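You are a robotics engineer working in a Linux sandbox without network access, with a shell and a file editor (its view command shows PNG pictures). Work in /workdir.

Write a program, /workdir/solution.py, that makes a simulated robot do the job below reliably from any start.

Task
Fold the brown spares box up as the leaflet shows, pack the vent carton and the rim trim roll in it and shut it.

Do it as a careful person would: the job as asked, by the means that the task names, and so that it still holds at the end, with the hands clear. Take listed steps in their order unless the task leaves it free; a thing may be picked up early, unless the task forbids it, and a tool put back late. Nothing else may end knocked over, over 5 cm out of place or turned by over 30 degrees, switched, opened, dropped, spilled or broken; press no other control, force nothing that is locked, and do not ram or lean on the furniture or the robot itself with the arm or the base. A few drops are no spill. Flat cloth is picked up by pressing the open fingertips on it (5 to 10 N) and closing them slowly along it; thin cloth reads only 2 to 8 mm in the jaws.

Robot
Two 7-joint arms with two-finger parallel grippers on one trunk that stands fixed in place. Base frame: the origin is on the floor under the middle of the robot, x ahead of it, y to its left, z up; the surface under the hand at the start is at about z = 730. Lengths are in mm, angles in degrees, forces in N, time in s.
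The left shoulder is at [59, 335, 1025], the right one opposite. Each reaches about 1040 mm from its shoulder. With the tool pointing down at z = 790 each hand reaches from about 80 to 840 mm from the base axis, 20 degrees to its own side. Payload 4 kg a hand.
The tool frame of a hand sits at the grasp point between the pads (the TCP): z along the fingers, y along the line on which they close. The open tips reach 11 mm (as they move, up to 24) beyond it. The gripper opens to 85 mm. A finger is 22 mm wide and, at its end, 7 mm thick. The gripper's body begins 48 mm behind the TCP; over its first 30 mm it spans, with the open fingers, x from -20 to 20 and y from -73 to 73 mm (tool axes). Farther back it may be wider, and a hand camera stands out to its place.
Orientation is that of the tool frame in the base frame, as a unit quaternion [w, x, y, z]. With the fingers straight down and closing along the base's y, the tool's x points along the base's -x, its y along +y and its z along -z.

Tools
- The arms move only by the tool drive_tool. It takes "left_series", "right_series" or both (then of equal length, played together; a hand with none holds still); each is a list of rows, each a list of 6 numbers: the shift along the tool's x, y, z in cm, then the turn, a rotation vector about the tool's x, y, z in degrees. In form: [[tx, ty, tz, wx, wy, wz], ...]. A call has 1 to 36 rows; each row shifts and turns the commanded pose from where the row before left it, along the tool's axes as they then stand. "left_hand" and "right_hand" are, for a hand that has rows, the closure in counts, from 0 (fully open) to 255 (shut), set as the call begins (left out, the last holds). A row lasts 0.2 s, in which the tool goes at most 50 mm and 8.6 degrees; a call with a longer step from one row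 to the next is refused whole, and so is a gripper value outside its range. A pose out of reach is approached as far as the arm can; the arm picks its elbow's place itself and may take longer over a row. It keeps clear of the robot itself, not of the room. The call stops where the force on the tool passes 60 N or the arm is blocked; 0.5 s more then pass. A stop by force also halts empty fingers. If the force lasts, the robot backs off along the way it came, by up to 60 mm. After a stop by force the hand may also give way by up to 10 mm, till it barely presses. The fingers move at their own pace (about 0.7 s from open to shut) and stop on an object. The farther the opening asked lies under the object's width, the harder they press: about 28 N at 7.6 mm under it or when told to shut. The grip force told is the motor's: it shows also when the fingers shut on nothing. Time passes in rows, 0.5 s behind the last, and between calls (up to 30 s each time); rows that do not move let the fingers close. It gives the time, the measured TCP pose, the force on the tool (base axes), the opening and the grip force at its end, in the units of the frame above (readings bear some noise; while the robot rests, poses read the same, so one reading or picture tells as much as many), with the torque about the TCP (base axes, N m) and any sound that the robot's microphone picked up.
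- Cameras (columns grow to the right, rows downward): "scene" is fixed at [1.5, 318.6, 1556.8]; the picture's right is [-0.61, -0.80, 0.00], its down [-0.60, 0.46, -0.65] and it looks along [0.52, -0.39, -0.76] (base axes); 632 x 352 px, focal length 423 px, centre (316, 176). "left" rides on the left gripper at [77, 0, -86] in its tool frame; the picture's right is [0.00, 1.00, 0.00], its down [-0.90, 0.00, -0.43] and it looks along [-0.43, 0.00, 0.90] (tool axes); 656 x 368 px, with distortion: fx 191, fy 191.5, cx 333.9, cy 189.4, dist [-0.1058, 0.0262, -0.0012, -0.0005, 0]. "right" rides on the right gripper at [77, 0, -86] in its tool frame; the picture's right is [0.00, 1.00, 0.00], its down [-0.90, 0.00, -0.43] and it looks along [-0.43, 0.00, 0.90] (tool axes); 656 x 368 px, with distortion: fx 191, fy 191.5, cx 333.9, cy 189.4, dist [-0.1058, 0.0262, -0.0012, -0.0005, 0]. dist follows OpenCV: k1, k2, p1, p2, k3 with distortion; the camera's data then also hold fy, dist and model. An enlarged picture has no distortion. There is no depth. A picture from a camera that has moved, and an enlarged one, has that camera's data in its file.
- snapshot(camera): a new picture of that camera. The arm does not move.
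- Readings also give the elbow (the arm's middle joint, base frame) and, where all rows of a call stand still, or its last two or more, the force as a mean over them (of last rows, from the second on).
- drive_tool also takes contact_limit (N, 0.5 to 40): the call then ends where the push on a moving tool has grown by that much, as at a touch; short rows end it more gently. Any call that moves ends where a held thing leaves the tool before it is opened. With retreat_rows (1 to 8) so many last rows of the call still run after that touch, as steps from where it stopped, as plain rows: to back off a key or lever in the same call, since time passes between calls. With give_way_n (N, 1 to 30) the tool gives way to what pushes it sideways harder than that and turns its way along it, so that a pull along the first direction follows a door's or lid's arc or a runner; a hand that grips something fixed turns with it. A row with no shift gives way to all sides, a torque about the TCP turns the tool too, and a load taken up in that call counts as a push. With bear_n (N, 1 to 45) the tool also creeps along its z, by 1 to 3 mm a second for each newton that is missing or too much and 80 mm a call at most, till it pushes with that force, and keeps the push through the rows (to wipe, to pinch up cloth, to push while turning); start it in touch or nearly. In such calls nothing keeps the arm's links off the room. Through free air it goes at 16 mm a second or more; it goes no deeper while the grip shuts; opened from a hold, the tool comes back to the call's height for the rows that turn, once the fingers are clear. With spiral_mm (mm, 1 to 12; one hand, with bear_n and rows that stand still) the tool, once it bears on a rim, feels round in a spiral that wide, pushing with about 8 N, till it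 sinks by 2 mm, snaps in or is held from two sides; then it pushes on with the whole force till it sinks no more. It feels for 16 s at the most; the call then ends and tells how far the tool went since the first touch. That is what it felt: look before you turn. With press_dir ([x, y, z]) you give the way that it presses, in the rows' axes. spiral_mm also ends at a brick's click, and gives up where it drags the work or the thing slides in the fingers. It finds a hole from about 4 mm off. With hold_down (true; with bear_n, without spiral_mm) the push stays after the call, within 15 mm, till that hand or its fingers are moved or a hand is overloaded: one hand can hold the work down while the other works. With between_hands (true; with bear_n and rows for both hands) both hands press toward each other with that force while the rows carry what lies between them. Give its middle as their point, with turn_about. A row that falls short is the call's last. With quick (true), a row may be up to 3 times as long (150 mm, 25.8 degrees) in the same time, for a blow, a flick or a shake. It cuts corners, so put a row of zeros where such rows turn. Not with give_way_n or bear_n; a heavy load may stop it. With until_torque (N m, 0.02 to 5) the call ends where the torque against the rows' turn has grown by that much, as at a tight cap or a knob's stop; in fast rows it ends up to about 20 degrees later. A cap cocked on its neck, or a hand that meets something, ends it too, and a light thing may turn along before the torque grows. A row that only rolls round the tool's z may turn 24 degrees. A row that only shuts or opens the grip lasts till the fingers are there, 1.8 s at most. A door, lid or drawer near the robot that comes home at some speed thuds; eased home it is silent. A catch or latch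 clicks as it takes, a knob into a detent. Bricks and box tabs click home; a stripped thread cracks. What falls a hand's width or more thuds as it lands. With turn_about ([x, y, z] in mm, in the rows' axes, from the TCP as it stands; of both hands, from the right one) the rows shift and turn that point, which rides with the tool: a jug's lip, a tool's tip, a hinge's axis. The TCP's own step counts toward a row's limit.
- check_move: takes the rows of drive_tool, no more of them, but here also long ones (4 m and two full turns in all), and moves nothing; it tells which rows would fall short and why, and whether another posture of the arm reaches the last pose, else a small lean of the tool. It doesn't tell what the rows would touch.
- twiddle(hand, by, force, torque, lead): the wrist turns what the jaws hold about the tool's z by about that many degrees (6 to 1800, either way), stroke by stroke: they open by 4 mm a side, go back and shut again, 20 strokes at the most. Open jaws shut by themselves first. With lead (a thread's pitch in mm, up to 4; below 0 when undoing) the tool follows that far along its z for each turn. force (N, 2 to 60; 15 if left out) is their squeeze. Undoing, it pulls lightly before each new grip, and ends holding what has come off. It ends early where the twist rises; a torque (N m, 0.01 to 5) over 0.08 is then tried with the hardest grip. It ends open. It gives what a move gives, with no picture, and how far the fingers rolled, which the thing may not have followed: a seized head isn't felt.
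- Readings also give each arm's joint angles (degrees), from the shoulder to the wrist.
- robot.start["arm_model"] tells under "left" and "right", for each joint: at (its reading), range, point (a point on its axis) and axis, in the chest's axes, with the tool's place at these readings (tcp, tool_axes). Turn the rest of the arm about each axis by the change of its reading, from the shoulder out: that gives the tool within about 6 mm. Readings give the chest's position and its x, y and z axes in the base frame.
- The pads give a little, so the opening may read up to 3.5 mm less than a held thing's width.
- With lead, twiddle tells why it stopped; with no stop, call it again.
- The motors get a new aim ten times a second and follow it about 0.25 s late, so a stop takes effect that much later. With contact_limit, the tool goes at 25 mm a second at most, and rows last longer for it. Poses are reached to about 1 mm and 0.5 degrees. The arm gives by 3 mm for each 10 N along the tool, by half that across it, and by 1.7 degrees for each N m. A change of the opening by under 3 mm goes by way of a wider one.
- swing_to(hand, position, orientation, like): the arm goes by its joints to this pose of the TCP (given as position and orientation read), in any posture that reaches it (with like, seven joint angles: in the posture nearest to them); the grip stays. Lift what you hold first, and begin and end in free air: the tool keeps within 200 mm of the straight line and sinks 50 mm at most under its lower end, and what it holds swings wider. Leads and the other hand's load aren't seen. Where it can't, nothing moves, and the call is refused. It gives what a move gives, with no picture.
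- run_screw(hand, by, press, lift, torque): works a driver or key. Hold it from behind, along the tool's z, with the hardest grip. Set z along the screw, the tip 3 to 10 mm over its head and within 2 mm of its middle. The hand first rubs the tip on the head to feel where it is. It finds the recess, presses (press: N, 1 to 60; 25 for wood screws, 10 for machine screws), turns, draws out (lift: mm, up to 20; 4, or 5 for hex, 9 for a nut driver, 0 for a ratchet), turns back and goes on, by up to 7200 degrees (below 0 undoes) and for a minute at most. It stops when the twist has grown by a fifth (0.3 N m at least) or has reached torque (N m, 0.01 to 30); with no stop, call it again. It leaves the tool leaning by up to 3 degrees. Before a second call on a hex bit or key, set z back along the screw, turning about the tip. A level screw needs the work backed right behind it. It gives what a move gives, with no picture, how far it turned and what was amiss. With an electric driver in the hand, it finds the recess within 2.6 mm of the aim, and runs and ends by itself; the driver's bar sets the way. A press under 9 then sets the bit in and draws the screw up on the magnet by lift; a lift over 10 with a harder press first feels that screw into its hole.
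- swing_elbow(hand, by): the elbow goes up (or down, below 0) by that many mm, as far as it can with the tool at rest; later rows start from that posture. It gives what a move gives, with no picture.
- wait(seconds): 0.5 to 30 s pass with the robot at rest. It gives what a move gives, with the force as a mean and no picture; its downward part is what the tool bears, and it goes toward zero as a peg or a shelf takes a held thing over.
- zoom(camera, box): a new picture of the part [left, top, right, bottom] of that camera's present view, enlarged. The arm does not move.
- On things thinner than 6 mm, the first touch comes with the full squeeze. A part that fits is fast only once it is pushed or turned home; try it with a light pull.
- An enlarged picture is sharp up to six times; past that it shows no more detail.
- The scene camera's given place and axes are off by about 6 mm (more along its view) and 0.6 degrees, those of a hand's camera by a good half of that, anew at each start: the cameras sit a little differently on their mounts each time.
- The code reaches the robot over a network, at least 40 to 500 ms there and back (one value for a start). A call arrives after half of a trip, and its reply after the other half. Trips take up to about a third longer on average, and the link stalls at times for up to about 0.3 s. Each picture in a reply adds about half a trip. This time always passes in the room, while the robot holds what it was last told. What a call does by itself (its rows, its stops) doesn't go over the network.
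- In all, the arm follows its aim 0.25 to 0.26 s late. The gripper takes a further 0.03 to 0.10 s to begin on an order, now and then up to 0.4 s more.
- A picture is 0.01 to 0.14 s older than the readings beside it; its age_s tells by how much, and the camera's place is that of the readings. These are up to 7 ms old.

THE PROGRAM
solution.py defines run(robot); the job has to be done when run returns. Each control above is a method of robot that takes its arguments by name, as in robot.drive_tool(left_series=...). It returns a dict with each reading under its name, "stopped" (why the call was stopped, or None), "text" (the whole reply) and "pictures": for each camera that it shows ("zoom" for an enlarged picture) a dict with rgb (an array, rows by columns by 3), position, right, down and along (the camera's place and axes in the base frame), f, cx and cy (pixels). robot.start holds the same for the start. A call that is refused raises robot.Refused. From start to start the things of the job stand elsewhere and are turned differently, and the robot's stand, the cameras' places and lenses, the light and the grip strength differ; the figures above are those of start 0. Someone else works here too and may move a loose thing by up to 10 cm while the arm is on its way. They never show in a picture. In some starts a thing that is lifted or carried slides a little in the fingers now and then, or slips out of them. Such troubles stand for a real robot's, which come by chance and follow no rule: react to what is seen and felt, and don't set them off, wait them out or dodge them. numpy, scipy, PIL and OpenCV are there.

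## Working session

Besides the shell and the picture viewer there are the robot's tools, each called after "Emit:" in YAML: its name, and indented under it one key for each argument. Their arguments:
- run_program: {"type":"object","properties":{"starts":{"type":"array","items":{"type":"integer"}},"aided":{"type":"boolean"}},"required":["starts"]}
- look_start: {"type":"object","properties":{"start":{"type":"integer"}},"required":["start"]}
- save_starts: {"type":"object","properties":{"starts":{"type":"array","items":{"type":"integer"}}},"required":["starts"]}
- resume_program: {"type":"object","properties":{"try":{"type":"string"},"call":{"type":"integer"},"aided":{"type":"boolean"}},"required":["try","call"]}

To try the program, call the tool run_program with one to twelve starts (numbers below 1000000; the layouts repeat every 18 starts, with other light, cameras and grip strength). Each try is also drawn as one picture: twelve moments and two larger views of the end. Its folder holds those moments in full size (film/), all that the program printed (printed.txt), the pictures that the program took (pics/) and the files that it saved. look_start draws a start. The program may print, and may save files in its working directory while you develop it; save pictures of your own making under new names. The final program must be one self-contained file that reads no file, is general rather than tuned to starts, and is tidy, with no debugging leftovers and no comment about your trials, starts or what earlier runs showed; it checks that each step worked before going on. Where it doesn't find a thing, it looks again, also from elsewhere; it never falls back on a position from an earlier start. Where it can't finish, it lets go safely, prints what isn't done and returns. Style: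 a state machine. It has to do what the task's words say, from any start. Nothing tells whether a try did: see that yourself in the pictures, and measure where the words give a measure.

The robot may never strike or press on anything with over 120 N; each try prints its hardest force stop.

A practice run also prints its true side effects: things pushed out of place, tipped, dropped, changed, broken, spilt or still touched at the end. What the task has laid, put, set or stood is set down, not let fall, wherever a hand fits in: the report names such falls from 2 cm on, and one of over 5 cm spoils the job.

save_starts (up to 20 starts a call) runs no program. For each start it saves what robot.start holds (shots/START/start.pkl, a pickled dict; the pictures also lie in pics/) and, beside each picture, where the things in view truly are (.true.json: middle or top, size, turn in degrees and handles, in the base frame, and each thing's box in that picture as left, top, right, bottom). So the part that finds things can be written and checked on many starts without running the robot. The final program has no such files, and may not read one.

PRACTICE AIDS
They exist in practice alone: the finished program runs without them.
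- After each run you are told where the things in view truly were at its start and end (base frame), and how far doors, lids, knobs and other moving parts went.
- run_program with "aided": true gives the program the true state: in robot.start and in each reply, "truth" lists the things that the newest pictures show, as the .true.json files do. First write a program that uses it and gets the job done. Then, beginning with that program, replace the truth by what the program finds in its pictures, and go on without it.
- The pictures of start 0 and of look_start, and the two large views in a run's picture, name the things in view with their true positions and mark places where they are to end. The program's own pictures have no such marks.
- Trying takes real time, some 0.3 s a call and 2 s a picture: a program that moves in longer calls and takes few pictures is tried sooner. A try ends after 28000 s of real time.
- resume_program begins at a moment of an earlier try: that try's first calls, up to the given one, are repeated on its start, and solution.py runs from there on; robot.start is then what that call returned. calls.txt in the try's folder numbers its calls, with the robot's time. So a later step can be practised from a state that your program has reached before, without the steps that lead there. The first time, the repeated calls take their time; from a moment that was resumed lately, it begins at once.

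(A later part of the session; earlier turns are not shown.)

```bash
cd /workdir; cat dev/src/e_bench.py
```

```text
# ---------------------------------------------------------------------------------------------
# Keeping track of the things and moving them about
# ---------------------------------------------------------------------------------------------

# The front hand works at the front wall's end of the box, the rear hand at the lid's end.
FRONT, REAR = 1, -1
HOME = {FRONT: vec(20, 130, 230), REAR: vec(20, -170, 230)}
PINNING = {FRONT: Stance(180, 30, 90), REAR: Stance(180, 30, 270)}
REACHING_IN = Stance(180, 42, 90)
LOCKING = Stance(0, 25, 285)
LENGTHWISE = Stance(270)
TUCKING = Stance(270, 10, 0)
ANCHORING = Stance(295, 84, 90)

# What a stage of the work needs of the box's place: the points that are hardest to reach,
# those that need the table under them and those that have to be clear of other things.
Needs = namedtuple("Needs", "reaches support room")
ON_TABLE = [(152, -22, 0), (-152, -22, 0), (140, -238, 0), (-140, -238, 0),
            (140, 120, 0), (-140, 120, 0), (0, 190, 0), (0, -335, 0)]
FINGER_ROOM = ON_TABLE + [(0, -365, 0)]
FOLDING = Needs(
    [(end, (sign * x, y, z), stance) for sign in (1, -1) for end, x, y, z, stance in (
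        (REAR, 160, -22, 0, UPRIGHT), (REAR, 138, -92, 14, UPRIGHT), (FRONT, 138, 92, 14, UPRIGHT),
        (REAR, 146, -238, 0, UPRIGHT), (FRONT, 62, -208, 3, PINNING[FRONT]), (FRONT, 0, 50, 60, UPRIGHT),
        (REAR, 0, -300, 16, PINNING[REAR]))],
    ON_TABLE, FINGER_ROOM + [(185, y, 0) for y in range(-260, 121, 76)])
SHUTTING = Needs(
    [(REAR, (18, 90, 110), TUCKING), (REAR, (10, -290, 100), LENGTHWISE), (FRONT, (-18, 74, 59), ANCHORING)],
    [(x, y, 0) for x in (-110, 110) for y in (-100, 100)], [(100, y, 0) for y in range(-300, 301, 75)])

# Places from which the left hand can look for an item that it has lost sight of.
LOOKOUTS = [(470, 200, 330), (380, 350, 300), (620, 300, 280), (400, 0, 300)]

# Points on an open hand: toward its camera, along its jaws and above its fingertips.
HAND_SHAPE = np.array([(along, sign * across, up) for sign in (1, -1) for along, across, up in (
    (11, 50, 13), (-11, 50, 13), (0, 60, 40), (20, 73, 72), (-20, 73, 72), (60, 16, 107), (99, 16, 107),
    (-55, 20, 114), (80, 47, 160))], float)


class Bench:
    """What is known of the table and the things on it, and the ways to shift them."""

    def __init__(self, robot):
        self.rig = Rig(robot)
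        self.mounts = {hand: np.zeros(7) for hand in self.rig.hands}
        self.box = Thing("brown", blank_slabs(), 8.0)
        self.carton = Thing("blue", carton_slabs(*CARTON_FLAT), 4.0)
        self.roll = Thing("black", roll_slabs(), 5.0)
        self.loose_items = [self.carton, self.roll]
        self.loose_hinges = set()
        self.shapes = []        # those that the box may have while a fold is unfinished
        self.height = TABLE_HEIGHT
        self.table = None
        self.place = None       # where the box is to lie
        self.hand = {}
        self.taken_from = None  # where the item in the hand came from
        self.slipped = False    # whether an item has fallen from it

    # --- looking

    def views(self, *hands):
        return [View(self.rig.call("snapshot", camera=hand.side)["pictures"][hand.side], self.mounts[hand])
                for hand in hands or self.rig.hands]

    def survey(self, attempt):
        """Finds the table, the box and the items from high up, each attempt from another place."""
        rig = self.rig
        x, y = ((470, 200), (400, 260), (520, 150))[attempt % 3]
        rig.frame = Frame(0, 0, self.height)
        rig.drive({hand: [np.r_[hand.aim[:2], max(hand.aim[2], self.height + 350), hand.aim[3:]],
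                          np.r_[420, hand.outward * np.clip(hand.outward * hand.aim[1], 120, 400),
                                self.height + 370, hand.aim[3:]]] for hand in rig.hands},
                  dict.fromkeys(rig.hands, SHUT))
        for hand in rig.hands:
            hand.swing(hand.pose((x, y * hand.outward, 390), UPRIGHT), Hand.POSTURE)
        views = self.views()
        self.table = TableMap(views, self.height)
        self.box.state.update(x=450.0, y=-100.0, yaw=0.0, handed=1)
        if not locate(self.box, views, PLACE, 360, 18, np.arange(0, 360, 10), self.on_table, self.mounts.values()):
            raise Setback("the box is not to be seen")
        if abs(self.box.state["yaw"]) > 90:
            self.box.state.update(yaw=wrap(self.box.state["yaw"] + 180), handed=-1)
        for item in self.loose_items:
            item.state.update(x=450.0, y=100.0)
            if not self.locate_item(item, views, 450):
                raise Setback(f"the {item.name} is not to be seen")
        self.table.mark_obstacles([self.box] + self.loose_items)
        self.hand = dict(zip((FRONT, REAR), rig.hands[::self.box.state["handed"]]))
        self.place = self.choose_place(FOLDING)
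        rig.frame = self.box.frame

    def on_table(self, points):
        return self.table.from_edge(points) > 0

    def locate_item(self, item, views, span):
        if item is self.roll:
            return locate(item, views, dict(x=30.0, y=30.0), span, 8, [0], self.on_table)
        before, slabs, readings = item.state, item.slabs, []
        for size, doubt in ((CARTON_FLAT, 1.0), (CARTON_ON_SIDE, 0.9))[:1 + self.slipped]:
            item.take_shape(carton_slabs(*size))
            item.state = dict(before)
            agreement = locate(item, views, PLACE, span, 8, np.arange(0, 180, 15), self.on_table)
            readings.append((doubt * agreement, item.slabs, item.state))
        agreement, slabs, item.state = max([(0.0, slabs, before), *readings], key=lambda reading: reading[0])
        item.take_shape(slabs)
        return agreement

    def follow_box(self, views):
        """Brings the box's place up to date, and reads which of its possible shapes it has."""
        box, before, shapes, readings = self.box, self.box.state, self.shapes, []
        spreads = dict(PLACE, **dict.fromkeys(self.loose_hinges, 6.0))
        guesses = [{}, *shapes[:1], *shapes[-1:]]
        if before["back wall"] > 15 and len(self.loose_items) == 2:
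            # Empty and with its lid half open, the box lies on its lid as readily as on its floor.
            guesses.insert(1, {"base": "lid" if before["base"] == "floor" else "floor"})
        for guess in guesses:
            box.state = dict(before, **guess)
            agreement = locate(box, views, spreads, 144, 12, np.arange(-30, 31, 6))
            if agreement and shapes:
                read_hinges(box, views, shapes)
                agreement = fit(box, views, dict(spreads, **dict.fromkeys(shapes[0], 6.0)))
            readings.append((agreement, box.state))
            if agreement > SURE:
                break
        agreement, box.state = max(readings, key=lambda reading: reading[0])
        if agreement < FOUND:
            box.state = before
            raise Setback("the box is not to be seen")
        self.rig.frame = box.frame

    def go_home(self, frame=None):
        rig = self.rig
        paths = {hand: [hand.pose(HOME[end], UPRIGHT, frame or self.place)] for end, hand in self.hand.items()}
        if any(np.abs(path[0] - hand.aim).max() > 2 or hand.opening > 2 for hand, path in paths.items()):
            rig.drive(paths, dict.fromkeys(rig.hands, SHUT))
        for hand in rig.hands:
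            hand.stance = UPRIGHT
            hand.swing(hand.aim)

    def look_round(self):
        self.go_home()
        views = self.views()
        self.follow_box(views)
        for item in self.loose_items:
            self.locate_item(item, views, 128)

    def check_place(self):
        """Looks whether the box lies at its place with nothing in the way."""
        self.look_round()
        if self.off_place() > 18 or any(self.in_the_way(item, [self.box.frame], 14) for item in self.loose_items):
            raise Misplaced("the things are not where the work needs them")

    def off_place(self):
        ends = [(0, 150, 0), (0, -250, 0)]
        return np.linalg.norm(self.box.frame.world(ends) - self.place.world(ends), axis=1).max()

    def feel_table(self):
        """Measures the table's height by a touch on the box's floor."""
        self.go_home()
        hand = self.hand[FRONT if self.box.state["y"] * self.box.state["handed"] > 0 else REAR]
        other = self.hand[REAR] if hand is self.hand[FRONT] else self.hand[FRONT]
        self.follow_box(self.views())
        aside = self.rig.frame.world((0, 0, 230)) + 260 * other.outward * Y
        self.rig.drive({hand: hand.path((0, 0, 40), stance=UPRIGHT), other: other.path(self.rig.frame.local(aside))})
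        if not hand.move((0, 0, -30), touch=4):
            raise Setback("the table was not felt")
        hand.move(hand.aimed_tip - 3 * Z)
        lowest = hand.measured()[2] - 9 * np.radians(np.linalg.norm(hand.aim[4:]))
        hand.move((0, 0, 80))
        spot = self.box.frame.origin
        self.follow_box(self.views(other))
        if np.abs(self.box.frame.local(spot)[:2]).max() > 60:
            raise Setback("the box was not under the finger")
        self.height = self.place.origin[2] = lowest - CARD
        for thing in [self.box] + self.loose_items:
            thing.state["z"] = self.height

    def calibrate(self):
        """Finds how the hand cameras sit on their mounts, from views of the blank with the wrists turned."""
        views, places = [], []
        for twist, shift in ((0, (0, 0, 0)), (90, (-40, -60, -50)), (180, (-80, -20, -30))):
            self.rig.drive({hand: [hand.pose(HOME[end] + shift, Stance(180 + end * twist), self.place)]
                            for end, hand in self.hand.items()})
            views += self.views()
            self.follow_box(views[-2:])
            places.append(self.box.frame.origin)
        self.go_home()
        if np.ptp(places, axis=0).max() > 25:
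            raise Setback("the box moved between the views")
        agreement = [fit(self.box, views, PLACE, self.mounts.values()) for _ in range(2)][-1]
        if agreement < 0.85:
            for mount in self.mounts.values():
                mount[:] = 0
            raise Setback("the views of the box do not agree")

    # --- planning

    def choose_place(self, needs):
        """The place for the box that the hands reach best, with room round it and few items to move."""
        handed, origin = self.box.state["handed"], self.box.frame.origin
        square = Frame(0, 0, 0, 0, handed)
        places = np.array([(x, y, self.height) for x in range(340, 640, 10) for y in range(-320, 321, 10)], float)

        def strain(reaches):
            return np.max([np.linalg.norm(self.hand[end].strain(places + square.world(tip), stance, square), axis=1)
                           for end, tip, stance in reaches], axis=0)

        support = self.table.from_edge(places[:, None] + square.world(needs.support)).min(axis=1)
        room = self.table.from_obstacles(places[:, None] + square.world(needs.room)).min(axis=1)
        costs = ((strain(needs.reaches) / 25) ** 2 + 0.7 * (strain(SHUTTING.reaches) > 0)
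                 + (np.maximum(12 - support, 0) / 8) ** 2 + (np.maximum(30 - room, 0) / 20) ** 2 + 50 * (room < 3)
                 + np.linalg.norm(places - origin, axis=1) / (200 if self.place else 500))
        if needs is SHUTTING and handed < 0:
            # Held level, the right hand keeps its elbow above the next bench only if it works well to the right.
            costs += np.maximum(places[:, 1] + 110, 0) / 10
        outline = square.world(self.box.frame.local(self.box.edges()[0]))[:, :2]
        taken = cKDTree(np.r_[outline, square.world(FINGER_ROOM)[:, :2]])
        for item in self.loose_items:
            gaps, _ = taken.query(item.edges()[0][::4, :2] - places[:, None, :2], distance_upper_bound=60)
            costs += (gaps.min(axis=1) < 25) + np.maximum(45 - gaps.min(axis=1), 0) / 150
        return Frame(*places[costs.argmin()], 0.0, handed)

    def box_way(self):
        """The frames through which the box goes from where it lies to its place."""
        here = self.box.frame
        count = 2 + int(self.off_place() / 8)
        return [Frame(*origin, yaw, here.handed) for origin, yaw in
                zip(np.linspace(here.origin, self.place.origin, count), np.linspace(here.yaw, 0, count))]

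    def ground_taken(self, frames):
        points = self.box.frame.local(self.box.edges()[0])
        return cKDTree(np.vstack([frame.world(points) for frame in frames] + [frames[-1].world(FINGER_ROOM)])[:, :2])

    def in_the_way(self, item, frames, margin):
        return self.ground_taken(frames).query(item.edges()[0][:, :2])[0].min() < margin

    def things_besides(self, item):
        """The edges of what stands up from the table, but for that item."""
        things = [thing for thing in (self.box, self.carton, self.roll) if thing is not item]
        points = np.vstack([thing.edges()[0] for thing in things])
        return points[points[:, 2] > self.height + 8]

    def hand_room(self, tips, heading, item):
        """The room round the open, upright hand at these places, when it is there for that item."""
        points = np.asarray(tips)[..., None, :] + HAND_SHAPE @ turn(Z, heading).T
        return np.minimum(cKDTree(self.things_besides(item)).query(points)[0],
                          self.table.from_obstacles(points) + 0.15 * HAND_SHAPE[:, 2]).min(axis=-1)

    def item_room(self, places, yaw, item):
        """The room round the item if it lay at these places."""
        outline = item.edge_points[item.edge_points[:, 2] == 0] @ turn(Z, yaw).T
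        taken = cKDTree(self.things_besides(item)[:, :2])
        return taken.query((places[:, None] + outline)[..., :2], distance_upper_bound=40)[0].min(axis=1)

    def widest_opening(self, item, heading):
        """How far the jaws can be open round the item without meeting its neighbours."""
        x, y, _ = ((self.things_besides(item) - item.frame.origin) @ turn(Z, heading)).T
        return 2 * np.min(np.abs(y[np.abs(x) < 16]) - 12, initial=OPEN / 2)

    def plan_grasp(self, item):
        """The camera's heading with which the left hand has most room to take the item, and the jaws' opening."""
        headings = np.arange(180, 450, 30) if item is self.roll else (item.state["yaw"] - 165) % 180 + vec(165, 345)
        heading = max(headings[headings < 455], key=lambda heading: (
            min(self.hand_room(item.frame.origin, heading, item), 25) + self.widest_opening(item, heading)
            - (heading - 180) / 40))
        return heading, self.widest_opening(item, heading)

    def parking_place(self, item, frames):
        places = np.array([(x, y, self.height) for x in range(220, 840, 10) for y in range(-100, 600, 10)], float)
        rim = places[:, None] + item.edge_points[::3]
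        gaps = self.ground_taken(frames).query(rim[..., :2], distance_upper_bound=60)[0].min(axis=1)
        from_edge = self.table.from_edge(rim).min(axis=1)
        hand_room, item_room = self.hand_room(places, 180, item), self.item_room(places, 0, item)
        usable = ((gaps > 20) & (from_edge > 3) & (self.table.from_obstacles(places) > 45) & (hand_room > 10)
                  & (item_room > 12) & (places[:, 1] > self.place.origin[1]))
        for frame in frames:
            x, y, _ = frame.local(places).T
            usable &= (np.abs(x) > 140) | (y > 180) | (y < -320)
        if not usable.any():
            raise Setback(f"there is no room to put the {item.name} aside")
        costs = (np.linalg.norm(places - item.frame.origin, axis=1) + 4 * np.maximum(45 - gaps, 0)
                 + 5 * np.maximum(45 - from_edge, 0) + 10 * np.maximum(20 - hand_room, 0)
                 + 5 * np.maximum(35 - item_room, 0)
                 + 5 * np.linalg.norm(self.rig.left.strain(places, UPRIGHT, Frame(0, 0, 0)), axis=1))
        return places[usable][costs[usable].argmin()]

    # --- moving things

    def arrange(self, needs):
        """Puts aside what is in the way and brings the box to the best place for the work."""
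        self.set_on_floor()
        self.place = self.choose_place(needs)
        for item in self.loose_items:
            if self.in_the_way(item, self.box_way(), 8) or self.in_the_way(item, [self.place], 18):
                spot = self.parking_place(item, self.box_way())
                self.pick_up(item)
                self.carry(item, [spot], 34)
                if not self.set_down(item, spot):
                    self.table.block(spot)
                    raise Setback(f"the {item.name} met something on its way down")
                self.look_round()
        for attempt in range(6):
            if self.off_place() < 8 + 2 * attempt:
                return
            if any(self.in_the_way(item, self.box_way()[1:], 3) for item in self.loose_items):
                raise Misplaced("an item is in the box's way")
            (self.pull_box if self.box.state["inner wall"] > 80 else self.drag_box)()
            self.look_round()
        raise Setback("the box does not follow the fingers")

    def tipping_way(self, x, y):
        """The arc along which a finger on that spot of the floor or the lid tips the box onto that panel."""
        arm = y - BACK_HINGE
        return [vec(x, BACK_HINGE + arm * c, CARD + abs(arm) * s)
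                for c, s in map(cos_sin, np.arange(self.box.state["back wall"] + 15, 4, -5))]

    def set_on_floor(self):
        """Looks round, and tips the box forward if it lies on its lid."""
        self.look_round()
        if self.box.state["base"] == "lid":
            hand, other, way = self.hand[FRONT], self.hand[REAR], self.tipping_way(0, 0)
            self.rig.drive({hand: hand.path(way[0] + 140 * Z, stance=LENGTHWISE), other: other.path((20, -300, 230))})
            hand.move(way[0])
            hand.sink(*way)
            self.box.state["base"] = "floor"
            hand.move((0, 0, 150))
            self.look_round()
        if self.box.state["base"] == "lid":
            raise Setback("the box does not stand on its floor")

    def drag_box(self):
        """Slides the box with one finger pressed on its floor and one on its lid."""
        rig = self.rig
        spots = {self.hand[FRONT]: vec(0, 0, CARD), self.hand[REAR]: vec(0, -245, CARD)}
        rig.drive({hand: hand.path(spot + 90 * Z, stance=UPRIGHT) for hand, spot in spots.items()})
        if rig.drive({hand: hand.path(spot + 9 * Z) for hand, spot in spots.items()}, step=5, touch=6):
            raise Setback("a finger met something above the box")
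        rig.drive({hand: hand.path(spot - hand.bend(10 * Z)) for hand, spot in spots.items()}, step=4)
        for leg in range(4):
            try:
                self.follow_box(self.views())
            except Setback:
                if leg:
                    break
            if self.off_place() < 6 or any(np.linalg.norm(hand.tip - spot) > 50 for hand, spot in spots.items()):
                break
            way, paths = self.box_way()[:18], {}
            pulls = {hand: hand.tip - way[-1].local(way[0].world(hand.tip)) for hand in spots}
            longest = max(5.0, *map(np.linalg.norm, pulls.values()))
            for hand, pull in pulls.items():
                # A finger that the box turns about presses lightly, or it would act as a brake.
                press = 5 + 10 * np.linalg.norm(pull) / longest
                pull /= max(np.linalg.norm(pull), 5.0)
                tip = hand.tip + 3 * pull + hand.bend(press * (0.4 * pull - Z))
                paths[hand] = [hand.pose(tip, UPRIGHT, frame) for frame in way]
            if not rig.drive(paths, touch=25):
                self.box.state.update(x=way[-1].origin[0], y=way[-1].origin[1], yaw=way[-1].yaw)
        rig.drive({hand: hand.lift_off(80) for hand in rig.hands})

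    def pull_box(self):
        """Slides the box by its finished front wall."""
        hand, way = self.hand[FRONT], self.box_way()
        hold = vec(0, 78.3, 33)
        hand.move(hold + 40 * Z, stance=UPRIGHT, grip=40)
        self.follow_box(self.views())
        hand.move(hold + 30 * Z)
        hand.sink(hold)
        hand.grip(SHUT)
        if not 6 < hand.opening < 14:
            raise Setback("the front wall is not between the fingers")
        rear = self.hand[REAR]
        self.rig.drive({hand: [hand.pose(hold, UPRIGHT, frame) for frame in way],
                        rear: [rear.pose(HOME[REAR], UPRIGHT, frame) for frame in way]})
        self.box.state.update(x=self.place.origin[0], y=self.place.origin[1], yaw=0.0)
        self.rig.frame = self.box.frame
        hand.grip(30)
        hand.move(hold + 60 * Z)

    def search_for(self, item):
        """Looks for the item from one place after another."""
        hand = self.rig.left
        for lookout in LOOKOUTS:
            self.rig.drive({hand: hand.lift_off(230) + hand.path(lookout, stance=UPRIGHT)})
            if self.locate_item(item, self.views(hand), 400):
                return
        raise Setback(f"the {item.name} is not to be seen")

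    def hover_over(self, item):
        """Brings the open left hand close over the item, following it if it turns out to lie elsewhere."""
        rig, hand = self.rig, self.rig.left
        height = 220
        for _ in range(7):
            spot = rig.frame.local(item.frame.origin) * (1, 1, 0)
            heading, _ = self.plan_grasp(item)
            if hand.tip[2] < height - 10:
                rig.drive({hand: hand.lift_off(height)})
            hand.move(spot + height * Z, stance=Stance(heading), grip=OPEN)
            if not self.locate_item(item, self.views(hand), 128):
                self.search_for(item)
                height = 220
                continue
            shift = np.linalg.norm((rig.frame.local(item.frame.origin) - spot)[:2])
            if height == 60 and shift < 5:
                return
            height = 60 if shift < 30 else 220
        raise Setback(f"the {item.name} does not lie still")

    def pick_up(self, item):
        """Takes the item in the left hand."""
        rig, hand = self.rig, self.rig.left
        rig.frame = Frame(0, 0, self.height)
        x, y, _ = self.box.frame.origin
        rig.right.move((x, min(y - 280, item.state["y"] - 300, -300), 260), stance=UPRIGHT)
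        for attempt in range(4):
            self.hover_over(item)
            _, opening = self.plan_grasp(item)
            if item.height > item.width or opening < item.width + (20 if attempt else 4):
                self.draw_clear(item)
                continue
            spot = rig.frame.local(item.frame.origin) + 2 * Z
            hand.move(spot + 45 * Z, grip=max(opening, item.width + 9), step=5)
            if not hand.move(spot, touch=6, step=5):
                hand.grip(item.width - 12)
                if hand.holding and abs(hand.opening - item.width) < 7:
                    self.taken_from = spot
                    return
                hand.grip(item.width + 9)
        raise Setback(f"the {item.name} is not between the fingers")

    def draw_clear(self, item):
        """Draws the item away from its neighbours with the fingertips on its top.
        A carton that stands on its side is taken by its edge, so that it tips flat."""
        rig, hand, here = self.rig, self.rig.left, item.frame.origin

        def room(heading):
            places = here + np.outer((15, 25, 35), turn(Z, heading) @ X)
            return min(*self.item_room(places, item.state["yaw"], item), *self.table.from_edge(places) - 30)

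        heading = max(range(0, 360, 30) if item is self.roll else item.state["yaw"] + vec(90, 270), key=room)
        ahead = turn(Z, heading) @ X
        top = here + (item.height - self.height) * Z
        if item is self.roll or item.height > item.width:
            top += (item.width / 2 - 4) * ahead
        hand.move(top * (1, 1, 0) + 80 * Z, stance=Stance((heading - 75) % 180 + 165), grip=SHUT)
        hand.move(top + 12 * Z)
        if not hand.move(top - 6 * Z, touch=3, step=5):
            raise Setback(f"the {item.name} is not under the finger")
        press = hand.tip + hand.bend(1.5 * ahead - 3 * Z)
        hand.move(press, press + 35 * ahead, step=4)
        rig.drive({hand: hand.lift_off(220)})
        item.state.update(x=here[0] + 35 * ahead[0], y=here[1] + 35 * ahead[1])
        self.follow_box(self.views(hand))
        rig.frame = Frame(0, 0, self.height)

    def carry(self, item, route, clearance, yaw=0.0):
        """Carries the item along the route (base frame), so high above the table."""
        hand, up = self.rig.left, (clearance + 2) * Z
        self.rig.frame = Frame(0, 0, self.height)
        hand.move(hand.aimed_tip * (1, 1, 0) + up, step=20)
        hand.move(*(point * (1, 1, 0) + up for point in route), stance=Stance(180 + yaw), step=25)
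        if not hand.holding or abs(hand.opening - item.width) > 12:
            raise Slipped(f"the {item.name} slipped from the fingers")

    def set_down(self, item, place, yaw=0.0):
        """Lowers the item until it stands, and lets go of it. Keeps it and says no if it is stopped too early."""
        hand = self.rig.left
        spot = place + (2 - self.height) * Z
        hand.move(spot - 5 * Z, touch=5)
        if hand.tip[2] > spot[2] + 16:
            return False
        hand.grip(item.width + 14)
        self.taken_from = None
        item.state.update(x=place[0], y=place[1], z=place[2], yaw=yaw)
        hand.move(spot + 70 * Z, step=20)
        hand.move(spot * (1, 1, 0) + 230 * Z)
        return True

    def let_go(self):
        """Puts an item in the hand back where it came from, opens what else is held and lifts both hands clear."""
        rig, left = self.rig, self.rig.left
        rig.frame = Frame(0, 0, self.height)
        spot, self.taken_from = self.taken_from, None
        self.slipped |= spot is not None
        if spot is not None and left.holding:
            with suppress(Setback):
                rig.drive({left: left.lift_off(80) + left.path(spot + 80 * Z)}, step=25)
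            with suppress(Setback):
                left.move(left.aimed_tip * (1, 1, 0) - 3 * Z, touch=5)
        middle = (left.tip[1] + rig.right.tip[1]) / 2
        for hand in sorted(rig.hands, key=lambda hand: -hand.tip[2]):
            with suppress(Setback):
                if hand.opening > 1.5:
                    hand.grip(min(hand.opening + 45, OPEN))
            with suppress(Setback):
                rig.drive({hand: hand.lift_off(130)}, step=25)
            x, y, z = hand.tip
            y += hand.outward * max(0.0, 150 - hand.outward * (y - middle))
            hand.move((x, y, max(z, 210)), stance=Stance(hand.aim[3]))
```

```bash
cd /workdir; cat dev/src/f_job.py
```

```text
# ---------------------------------------------------------------------------------------------
# The job
# ---------------------------------------------------------------------------------------------

PAD = 11.0                  # half the width of a finger
ROLL_X = -20.0              # where the front wall is worked on
WALL_FACE = 82.0            # where a finger bears on its outer face
PADS = 6.5                  # half the thickness of the two shut fingers at their tips
TIPPED = 35.0               # the back wall's angle once the box has lain on its lid

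# The shapes that the front wall rests in: from flat to half rolled, and rolled right over.
HALF_ROLLED = {"front wall": 51.0, "wall top": 55.0, "inner wall": 27.0}
ROLLED = {"front wall": 90.0, "wall top": 86.0, "inner wall": 94.0}
FRONT_SHAPES = [{name: share * angle for name, angle in HALF_ROLLED.items()}
                for share in np.arange(0, 1.45, 0.1)] + [ROLLED]

# The shapes that the lid rests in: from shut to tucked in loosely, and open.
TUCKED_GAPE = 15
LID_SHAPES = [{"back wall": wall, "lid": lid, "flap": flap} for wall, lid, flap in (
    *((87.0, 93.0 - gape, 87.0) for gape in range(0, 15, 2)), (83.0, 68.0, 55.0), (70.0, 55.0, 55.0),
    *((wall, lid, 53.0) for lid in (45.0, 30.0, 15.0, 0.0) for wall in (52.0, 42.0)))]


def lid_point(wall, lid, distance):
    """A point on the lid's outer face, so far from its hinge; both angles count from the table."""
    (c, s), (cl, sl) = cos_sin(wall), cos_sin(lid)
    return vec(0, BACK_HINGE - BACK_LENGTH * c - distance * cl - CARD / 2 * sl,
               CARD / 2 + BACK_LENGTH * s + distance * sl - CARD / 2 * cl)


def flap_hold(angle):
    """The place and the stance of a hand that holds the flap, with the lid raised by that angle."""
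    lean = 0.65 * angle - 30
    (c, s), (cl, sl) = cos_sin(angle), cos_sin(lean)
    hinge = lid_point(min(90, 0.9 * angle), angle, LID_LENGTH + 0.5) + CARD / 2 * vec(0, s, c)
    return hinge + 17 * vec(0, sl, cl), Stance(0, lean, 90)


def flap_point(gape, fold, distance):
    """A point on the flap's outer face, with the back wall upright and the lid so far from shut."""
    (c, s), (cf, sf) = cos_sin(gape), cos_sin(gape - fold)
    return vec(0, BACK_HINGE + LID_LENGTH * c + distance * cf - CARD / 2 * sf,
               CARD / 2 + BACK_LENGTH + LID_LENGTH * s + distance * sf + CARD / 2 * cf)


class Job(Bench):
    """The state machine. Each step is a state; 'arrange' and 'recover' lead back to the step at hand."""

    TRIES = 5               # for each step
    ARRANGEMENTS = 10       # in all

    def __init__(self, robot):
        super().__init__(robot)
        self.steps = {
            "find the things": lambda: self.survey(self.setbacks["find the things"]),
            "feel the table": self.feel_table,
            "calibrate the cameras": self.calibrate,
            "fold the far side": partial(self.fold_side, "far"),
            "fold the near side": partial(self.fold_side, "near"),
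            "fold the back ears": partial(self.fold_ears, "back"),
            "fold the front ears": partial(self.fold_ears, "front"),
            "roll the front wall": self.roll_front_wall,
            "raise the back wall": self.raise_back_wall,
            "fold the far wing": partial(self.fold_wing, "far"),
            "fold the near wing": partial(self.fold_wing, "near"),
            "fold the flap": self.fold_flap,
            "pack the vent carton": partial(self.pack, self.carton),
            "pack the rim trim roll": partial(self.pack, self.roll),
            "shut the lid": self.shut_lid}
        self.to_do = list(self.steps)
        self.setbacks = Counter()
        self.pinned = None
        self.inner_wall_creased = False

    def run(self):
        state = self.to_do[0]
        while state != "end":
            try:
                state = self.enter(state)
            except Setback as setback:
                print(f"{state}: {setback}")
                state = self.after(state, setback)
        print("Not done: " + ", ".join(self.to_do) if self.to_do else "The box is packed and shut.")

    def enter(self, state):
        """Does the work of a state and names the next one."""
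        if state in ("recover", "give up"):
            self.let_go()
            if state == "give up":
                return "end"
        elif state == "arrange":
            self.let_go()
            self.arrange(SHUTTING if self.to_do == ["shut the lid"] else FOLDING)
        else:
            self.steps[state]()
            self.to_do.remove(state)
            self.shapes = []
        return self.to_do[0] if self.to_do else "end"

    def after(self, state, setback):
        if state == "give up":
            return "end"
        misplaced = isinstance(setback, Misplaced)
        counter, limit = ("arrange", self.ARRANGEMENTS) if misplaced else (self.to_do[0], self.TRIES)
        self.setbacks[counter] += 1
        if self.setbacks[counter] >= limit:
            return "give up"
        if state.startswith("pack") and len(self.loose_items) == 2:
            # One item may be in the way of the other, so they change turns.
            self.to_do[:2] = self.to_do[1::-1]
        return "arrange" if misplaced else "recover"

    # --- holding the box down

    def pin(self, end, x, y, force, against=(0, 0), stance=None, way=()):
        """Presses the box on the table with one hand, braced against a push. Returns the other hand."""
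        holder, worker = self.hand[end], self.hand[-end]
        spot = vec(x, y, CARD)
        self.rig.drive({holder: holder.path([*way, spot][0] + 70 * Z, *way, stance=stance or PINNING[end]),
                        worker: worker.path((20, y - end * 230, 210), stance=UPRIGHT)})
        self.hold_down(holder, worker, spot, vec(*against, force))
        return worker

    def pin_lid(self, x, y, against):
        """Tips the box back until its lid lies on the table, and pins it there. Returns the other hand."""
        way = self.tipping_way(x, y)
        self.box.state.update({"base": "lid", "back wall": min(self.box.state["back wall"], TIPPED)})
        return self.pin(FRONT, x, y, 38, against, way=way)

    def hold_down(self, holder, worker, spot, force):
        """Presses on that spot of the box, and has the worker look where the box then lies."""
        holder.sink(spot + 9 * Z)
        holder.move(spot + 3 * Z, spot - holder.bend(force), step=7)
        meant = self.rig.frame.world(spot)
        self.follow_box(self.views(worker))
        if np.linalg.norm(self.rig.frame.world(spot) - meant) > 8:
            raise Misplaced("the box has moved")
        if holder.force[2] < force[2] / 2:
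            raise Setback("the finger does not hold the box")
        self.pinned = holder, holder.tip, worker.aimed_tip

    def follow_pin(self):
        """Shifts the box frame by as much as the pinning finger has been pushed along."""
        holder, tip, _ = self.pinned
        shift = self.rig.frame.axes @ (holder.tip - tip)
        self.box.state["x"] += shift[0]
        self.box.state["y"] += shift[1]
        self.rig.frame = self.box.frame

    def inspect(self, worker):
        worker.move(self.pinned[2])
        self.follow_box(self.views(worker))

    def unpin(self):
        holder = self.pinned[0]
        self.rig.drive({holder: holder.lift_off(90)}, step=20)

    # --- folding

    def set_against_edge(self, hand, edge, outward, push):
        """Puts the fingertips on the table and presses them against the edge of a flat panel.
        Tells how the arm gives there, and how far from where it was expected the edge was met."""
        hand.move(edge + 7 * outward + 70 * Z)
        hand.sink(edge + 7 * outward + 6 * Z)
        give = hand.compliance()
        down = give @ (4 * Z) + Z
        hand.move(edge + 7 * outward - down, edge - outward - down, edge - give @ (push * outward + 4 * Z), step=4)
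        if hand.force @ outward < push / 2.5:
            raise Setback("the finger slid over the panel's edge")
        return give, outward * np.clip((hand.tip - edge) @ outward + 0.7, -4, 4)

    def fold_panel(self, hand, name, hinge, outward, length, angle, press, dwell):
        """Folds a short panel up and over to that angle, and holds it there while the crease sets."""
        def at(angle, radius, up=0.0):
            c, s = cos_sin(angle)
            return hinge + (radius * c + PAD) * outward + (radius * s + up) * Z

        def load(angle, radial, across=3.0):
            c, s = cos_sin(angle)
            return give @ ((radial * c + across * s) * outward + (radial * s - across * c) * Z)

        def reached():
            x, z = (hand.tip - hinge) @ outward - PAD, hand.tip[2] - CARD / 2
            return np.degrees(np.arctan2(z, x))

        rest, radius = self.box.state[name], length - 7
        self.shapes = angles_of(name, 0, 115, 5)
        if rest < 15:
            # The flat panel is lifted by the friction on its edge; then the finger fits under it.
            give, miss = self.set_against_edge(hand, at(0, length), outward, 17)
            hand.move(*(at(a, length, -0.5) + miss - load(a, 16) for a in (10, 20, 30, 35)))
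            hand.move(at(25, length + 12), *(at(0, length + 10, up) for up in (8, 4, 1)))
            self.follow_pin()
        else:
            start = at(rest, length) * (1, 1, 0) + 12 * outward + max(1.0, rest / 4) * Z
            hand.move(start * (1, 1, 0) + 70 * Z)
            hand.sink(start)
            give = hand.compliance()
        sweep = [(0, at(0, length, 1) - load(0, 4, 0)), (5, at(5, length, -2) - load(5, 7, 0))]
        sweep += [(a, at(a, length, -5) - load(a, 6)) for a in (15, 25, 35, 45)]
        sweep += [(a, at(a, radius) - load(a, 0, 4)) for a in range(60, min(angle, 135) + 1, 15)]
        hand.move(*(point for a, point in sweep if a >= rest - 15), step=12)
        hand.move(at(angle, radius, 2) - give @ (press * Z + 2 * outward), step=5)
        for _ in range(3):
            if reached() > angle - 1.5:
                break
            hand.move(hand.aimed_tip + 1.2 * (at(angle, radius) - at(reached(), radius)), step=5)
        if dwell:
            self.rig.wait(dwell)
        hand.move(*(at(a, radius, 6) for a in np.arange(angle - 5, 89, -15)),
                  at(min(angle, 70), length + 5, 8), at(0, length - 10, 75))
        self.box.state[name] = 0.55 * angle
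        self.loose_hinges.add(name)
        self.inspect(hand)
        return self.box.state[name]

    def fold_to(self, hand, name, hinge, outward, length, least, folds):
        """Folds the panel, harder each time, until it stays at the least angle."""
        for fold in folds:
            if self.box.state[name] >= least or self.fold_panel(hand, name, hinge, outward, length, *fold) >= least:
                return
        raise Setback(f"the {name} does not stay up")

    def fold_side(self, where):
        sign = SIDES[where]
        self.check_place()
        hand = self.pin(FRONT, -62 * sign, 20, 38, against=(-8 * sign, 0))
        self.fold_to(hand, f"{where} side", vec(sign * SIDE_HINGE, -15, 0), sign * X, SIDE_LENGTH, 77,
                     [(142, 10, 18), (148, 14, 20), (155, 16, 20)])
        self.unpin()

    def fold_ears(self, which):
        end = FRONT if which == "front" else REAR
        self.check_place()
        hand = self.pin(-end, 0, -42 * end, 28)
        for where, sign in SIDES.items():
            def at(angle, height=None):
                # The finger rises on the way, which keeps the ear's lower edge out of the slot in the floor.
                # It ends low, where it does not bend the side outward.
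                c, s = cos_sin(angle)
                off = CARD / 2 + max(PAD * abs(c) + PADS * abs(s), 7.5 * abs(c) + 12.7 * abs(s))
                return vec(sign * (SIDE_HINGE - 36 * s + off * c), end * (EAR_HINGE + 36 * c + off * s),
                           height or np.interp(angle, (20, 95, 110, 145), (12, 26, 26, 9)))

            name = f"{where} {which} ear"
            self.shapes = angles_of(name, -30, 90, 15)
            for _ in range(2):
                hand.move(at(-55, 90))
                hand.sink(at(-55), limit=8)
                hand.move(*(at(a) for a in (*range(-40, 156, 15), 170, 170)))
                hand.move(*(at(a) for a in range(155, 94, -15)), at(80, 28), at(60, 28), at(60, 90))
                self.box.state[name] = 88.0
                self.inspect(hand)
                if self.box.state[name] > 62:
                    break
            else:
                raise Setback(f"the {name} does not stay in")
        self.unpin()

    def roll_front_wall(self):
        """Raises the front wall, rolls its inner wall over the ears and locks its tabs in the floor."""
        self.check_place()
        hand = self.pin(REAR, ROLL_X, -45, 30, against=(0, -3), stance=LOCKING)
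        self.shapes = FRONT_SHAPES
        if self.box.state["front wall"] < 80:
            if self.inner_wall_creased:
                self.straddle_front_wall(hand)
            else:
                self.raise_front_wall(hand)
            self.pinch_front_wall(hand)
        self.lock_front_wall(hand)

    def raise_front_wall(self, hand):
        """Swings the wall up and brings its inner wall over until that is level."""
        def at(angle, radius, up=0.0, hinge=FRONT_HINGE):
            c, s = cos_sin(angle)
            return vec(ROLL_X, hinge + radius * c + PADS, radius * s + up)

        def load(angle, radial, across):
            c, s = cos_sin(angle)
            return give @ vec(0, radial * c + across * s, radial * s - across * c)

        if self.box.state["front wall"] < 15:
            # The flat inner wall is lifted by the friction on its edge; then it stays off the table.
            give, miss = self.set_against_edge(hand, at(0, FRONT_LENGTH), Y, 14)
            hand.move(*(at(a, 47, -0.5, 129) + miss - load(a, 15, 2) for a in range(10, 51, 10)))
            hand.move(at(35, 62, 0, 129), *(at(0, FRONT_LENGTH + 14, up) for up in (12, 6, 3)))
            self.follow_pin()
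        else:
            hand.move(at(0, FRONT_LENGTH + 12, 70))
            hand.sink(at(0, FRONT_LENGTH + 12, 3))
            give, miss = hand.compliance(), 0 * Y
        miss = np.minimum(miss, 0)
        hand.move(at(0, FRONT_LENGTH + 1, 1) + miss, step=6)
        self.box.state.update(HALF_ROLLED)
        hand.move(*(at(a, FRONT_LENGTH - 0.2 * a, -min(a / 3, 5)) + miss * (1 - a / 90)
                    - load(a, max(7 - a / 10, 1), 1.5) for a in np.arange(6, 91, 3.5)))
        hand.move(*(vec(ROLL_X, 83.5 - 31 * c, 48 + 31 * s) for c, s in map(cos_sin, range(75, 14, -5))))
        if hand.force[2] < 1.2:
            raise Setback("the front wall slipped from under the finger")
        hand.move((ROLL_X, 57, 55))
        hand.move(*[(ROLL_X, 66.5, 54)] * 3, grip=45)

    def straddle_front_wall(self, hand):
        """Brings up a wall that has sprung back half way: one finger outside it, one on its inner wall."""
        def pose(y, z, lean):
            c, s = cos_sin(lean)
            return hand.pose((ROLL_X, y - 21.5 * c - 2.5 * s, z + 21.5 * s - 2.5 * c), Stance(180, lean, 90))

        outside = FRONT_HINGE + 45 * cos_sin(self.box.state["front wall"])[0] + 6
        self.rig.drive({hand: [pose(outside + 25, 80, 30)]}, {hand: 42})
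        self.rig.drive({hand: [pose(outside, 40, 30), pose(outside - 4, 28, 30), pose(WALL_FACE + 6, 33, 30),
                               pose(WALL_FACE + 1, 34, 30), pose(WALL_FACE + 1, 38, 15),
                               pose(WALL_FACE + 2, 40, 0)]}, step=4)

    def pinch_front_wall(self, hand):
        """Takes the inner wall down with one fingertip, and then shuts the hand on both walls.
        An open finger curls if it has to slide, so the tip follows the inner wall's arc until that hangs
        steeply. Only then does it slide down to the floor, where the pad bears on the wall's edge."""
        hand.move(*((ROLL_X, y, z) for y, z in ((66.5, 43), (67.5, 32), (71.5, 24)) if z < hand.tip[2]), step=4)
        self.inner_wall_creased = True
        hand.slide((ROLL_X, 68, 19), 29)
        hand.slide((ROLL_X, 68.5, 6), 29)
        for _ in range(3):
            for opening, height in ((33, -1), (27, 2), (20, 3.5), (12, 4.5), (SHUT, 5), (SHUT, 8), (SHUT, 11)):
                hand.slide((ROLL_X, 83.5 - max(opening, 10) / 2, height), opening)
                if 7 < hand.opening < 11:
                    return
        raise Setback("the inner wall did not come down")

    def lock_front_wall(self, hand):
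        """While one hand keeps the wall pinched, the other presses on its top until the tabs click home."""
        presser = self.hand[REAR]
        ridge = hand.tip[1] - 1.2 if hand.holding else 78
        top = vec(72, ridge - 0.4, WALL_HEIGHT + 2)
        self.rig.drive({presser: presser.lift_off(85) + presser.path(top + 35 * Z)}, step=20)
        for _ in range(4):
            presser.sink(top + 9 * Z)
            with suppress(Slipped):
                presser.move(top - presser.bend(vec(0, -6 * hand.holding, 38)), step=4)
                if abs(presser.tip[1] - ridge) < 5 and presser.tip[2] > WALL_HEIGHT - 5:
                    # The tabs drop as the pinch eases. A wall that has not locked needs room to spring open.
                    for opening in (5, 60) if hand.holding else ():
                        hand.grip(opening)
                    break
                top[1] -= 1.5 * np.sign(presser.tip[1] - ridge)
            self.rig.drive({presser: presser.lift_off(top[2] + 9)}, step=5)
        else:
            raise Setback("the finger does not stay on the front wall's top")
        self.rig.drive({presser: presser.lift_off(100), hand: hand.lift_off(100)}, step=20)
        self.box.state.update(ROLLED, **{f"{where} side": 89.0 for where in SIDES})
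        self.loose_hinges -= {f"{where} side" for where in SIDES}
        self.go_home()
        self.follow_box(self.views())
        if self.box.state["front wall"] < 80 or "click" not in self.rig.sounds:
            raise Setback("the front wall is not locked")

    def raise_back_wall(self):
        self.check_place()
        if self.box.state["back wall"] > 30:
            return
        hand = self.pin_lid(0, -185, against=(0, 8))
        # The flat lid offers no hold, so its edge is turned up a little.
        self.bend_flap(hand, 18, [(45, 0, 0), (52, 0, 0)])
        self.take_flap(hand)
        self.unpin()
        self.box.state["base"] = "floor"
        self.shapes = angles_of("back wall", 0, 60, 3)
        holder, spot = self.hand[FRONT], vec(0, -45, CARD)
        holder.move(spot + 70 * Z, stance=REACHING_IN)
        self.hold_down(holder, hand, spot, 25 * Z)
        self.swing_lid_up(hand)
        self.box.state.update({"back wall": 42.0, "flap": 32.0})
        self.loose_hinges |= {"back wall", "lid"}
        self.follow_box(self.views(hand))
        self.unpin()
        if self.box.state["back wall"] <= 30:
            raise Setback("the back wall does not stay up")

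    def bend_flap(self, hand, least, folds):
        hand.move(hand.aimed_tip, stance=LENGTHWISE)
        self.fold_to(hand, "flap", vec(0, FLAP_HINGE, 0), -Y, FLAP_LENGTH, least, folds)

    def take_flap(self, hand):
        """Slides one finger under the flap's edge and shuts the hand on it."""
        tip, stance = flap_hold(0)
        hand.move(tip + (0, -15, 70), stance=stance, grip=40)
        hand.raise_elbow()
        hand.sink(tip + (0, -15, 0), tip)
        hand.grip(SHUT)
        if not 1.5 < hand.opening < 8:
            raise Setback("the flap is not between the fingers")

    def swing_lid_up(self, hand):
        """Swings the lid up by its flap until the back wall has stood upright."""
        self.rig.drive({hand: [hand.pose(*flap_hold(angle)) for angle in range(5, 101, 5)]})
        self.rig.wait(5)
        self.rig.drive({hand: [hand.pose(*flap_hold(angle)) for angle in range(90, 49, -10)]})
        hand.grip(40)
        hand.move(hand.aimed_tip + 50 * Z, stance=Stance(0))
        hand.move((20, -290, 240), stance=UPRIGHT, grip=SHUT)

    def fold_wing(self, where):
        sign = SIDES[where]
        self.check_place()
        hand = self.pin_lid(-62 * sign, -208, against=(-8 * sign, 0))
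        self.fold_to(hand, f"{where} wing", vec(sign * WING_HINGE, -238, 0), sign * X, WING_LENGTH, 91,
                     [(168, 5, 3), (170, 5, 5), (174, 6, 10)])
        self.unpin()

    def fold_flap(self):
        """The flap is only creased: its spring against the front wall is what keeps the lid shut."""
        self.check_place()
        hand = self.pin_lid(0, -185, against=(0, 8))
        self.bend_flap(hand, 44, [(98, 0, 0), (102, 0, 0)])
        self.unpin()

    # --- packing and shutting

    def pack(self, item):
        self.set_on_floor()
        self.pick_up(item)
        self.put_in_box(item)
        views = self.views(self.rig.left)
        self.follow_box(views)
        if not self.locate_item(item, views, 128) or not self.in_box(item):
            raise Setback(f"the {item.name} is not in the box")
        self.loose_items.remove(item)
        for other in (self.carton, self.roll):
            if other not in self.loose_items and self.locate_item(other, views, 128) and not self.in_box(other):
                self.loose_items.append(other)
                self.to_do.insert(1, f"pack the {other.name}")

    def put_in_box(self, item):
        """Carries the item over a wall, round the lid if that is in the way, and sets it on the floor."""
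        frame, route, clearance = self.box.frame, [], WALL_HEIGHT + 12
        if frame.local(item.frame.origin)[1] < BACK_HINGE:
            route = [frame.world((152, y, 0)) for y in (-300, -60)]
            clearance = max(clearance, self.box.edges()[0][:, 2].max() - self.height - 92)
        for _ in range(4):
            frame, spot = self.box.frame, self.packing_place(item)
            self.carry(item, route + [spot], clearance, frame.yaw)
            self.follow_box(self.views())
            self.rig.frame, route = Frame(0, 0, self.height), []
            if np.linalg.norm(self.box.frame.origin - frame.origin) < 8 and self.set_down(item, spot, frame.yaw):
                return
        raise Setback(f"the {item.name} does not go into the box")

    def packing_place(self, item):
        """A spot on the box's floor that leaves room for the wings, the flap and the other item."""
        frame = self.box.frame
        wanted = vec(-34 if item is self.carton else 46, -2, CARD)
        spots = np.array([(x, y, CARD) for x in range(-46, 47, 4) for y in range(-26, 23, 4)], float)
        places = frame.world(spots)
        room = np.minimum(self.item_room(places, frame.yaw, item), self.hand_room(places, 180 + frame.yaw, item))
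        return places[np.argmax(np.minimum(room, 10) - np.linalg.norm(spots - wanted, axis=1) / 30)]

    def in_box(self, item):
        return np.all(np.abs(self.box.frame.local(item.edges()[0])[:, :2]) < (SIDE_HINGE, FRONT_HINGE))

    def shut_lid(self):
        self.shapes = LID_SHAPES
        self.go_home()
        self.follow_box(self.views())
        if self.gape() > TUCKED_GAPE:
            self.tuck_flap()
            self.go_home()
            self.follow_box(self.views())
        if self.gape() > TUCKED_GAPE:
            raise Setback("the flap did not stay in")
        hand, other = self.hand[REAR], self.hand[FRONT]
        self.rig.drive({hand: hand.path((0, 45, 110)), other: other.path((20, 260, 230))})
        hand.move((0, 45, WALL_HEIGHT - 3), touch=12, step=5)
        hand.move(*[hand.aimed_tip] * 5, (0, 45, 150), step=10)
        # A gape shows best from low down at the side.
        self.rig.drive({hand: hand.path((-80, -110, 150)), other: other.path((-80, 130, 150))})
        self.box.state.update(LID_SHAPES[0])
        self.follow_box(self.views())
        if self.gape() > 5:
            raise Setback("the lid does not stay shut")
        self.go_home()

    def gape(self):
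        return 180 - self.box.state["back wall"] - self.box.state["lid"]

    def tuck_flap(self):
        """With the box held by its front wall, brings the lid over and steers its flap in behind that wall."""
        def on_flap(gape, fold):
            # The pull on the flap draws the back wall out a little.
            return flap_point(gape, fold, 22) + beyond - (2 + gape / 7.5) * Y

        holder, hand = self.hand[FRONT], self.hand[REAR]
        self.place = self.choose_place(SHUTTING)
        if np.linalg.norm(self.place.origin - self.box.frame.origin) > 18 or abs(self.box.state["yaw"]) > 10:
            raise Misplaced("the box is hard to reach")
        top = vec(-18, 75, WALL_HEIGHT + 11)
        for share in (0.5, 1.0):
            stance = ANCHORING._replace(lean=share * ANCHORING.lean)
            self.rig.drive({holder: holder.path(top + (0, 40, 170), stance=stance), hand: hand.path((20, -200, 260))})
            holder.raise_elbow()
        holder.move(top + 40 * Z)
        self.hold_down(holder, hand, top, 30 * Z)
        hand.move((10, -290, 240), (10, -290, 100), stance=LENGTHWISE)
        hand.move(*(lid_point(0.9 * a, a, 154.7) + (10, -PAD, -18) for a in range(35, 86, 10)),
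                  *(lid_point(min(90, 0.9 * a), a, 135) + (10, -PAD, 0) for a in range(95, 136, 10)), step=15)
        hand.move(*(lid_point(90, a, 135) + (10, -PAD, 0) for a in (145, 149)), stance=TUCKING, step=8)
        beyond, fold = vec(18, PAD, 1), min(self.box.state["flap"], 60)
        corner = flap_point(31, fold, 0)
        hand.move(corner + (18, -PAD, 2), corner + beyond + Z, flap_point(31, fold, 20) + beyond, step=6)
        give = hand.compliance()
        hand.move(*(on_flap(gape, fold) - give @ vec(0, (fold - 50) / 8, 1.5)
                    for gape, fold in ((30, 65), (29, 75), (28, 88), (26, 96), (22, 101))), step=3)
        lag = hand.aimed_tip - hand.tip
        hand.move(*(on_flap(gape, fold) + lag for gape, fold in ((22, 101), (17, 102), (13, 101), (8.5, 98))), step=3)
        # The finger leaves the flap sideways, or it would draw the lid up again.
        clear = vec(18, hand.tip[1] + 14, WALL_HEIGHT + 2)
        hand.move(clear, clear, step=3)
        hand.move(clear + (0, 4, 60), step=10)
        holder.move(holder.tip + 4 * Z, holder.tip + (0, 60, 20), step=10)
        self.rig.drive({holder: holder.path(holder.aimed_tip + (0, 40, 120)), hand: hand.path((20, 0, 230))})
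        self.box.state.update(LID_SHAPES[4])


def run(robot):
    Job(robot).run()
```

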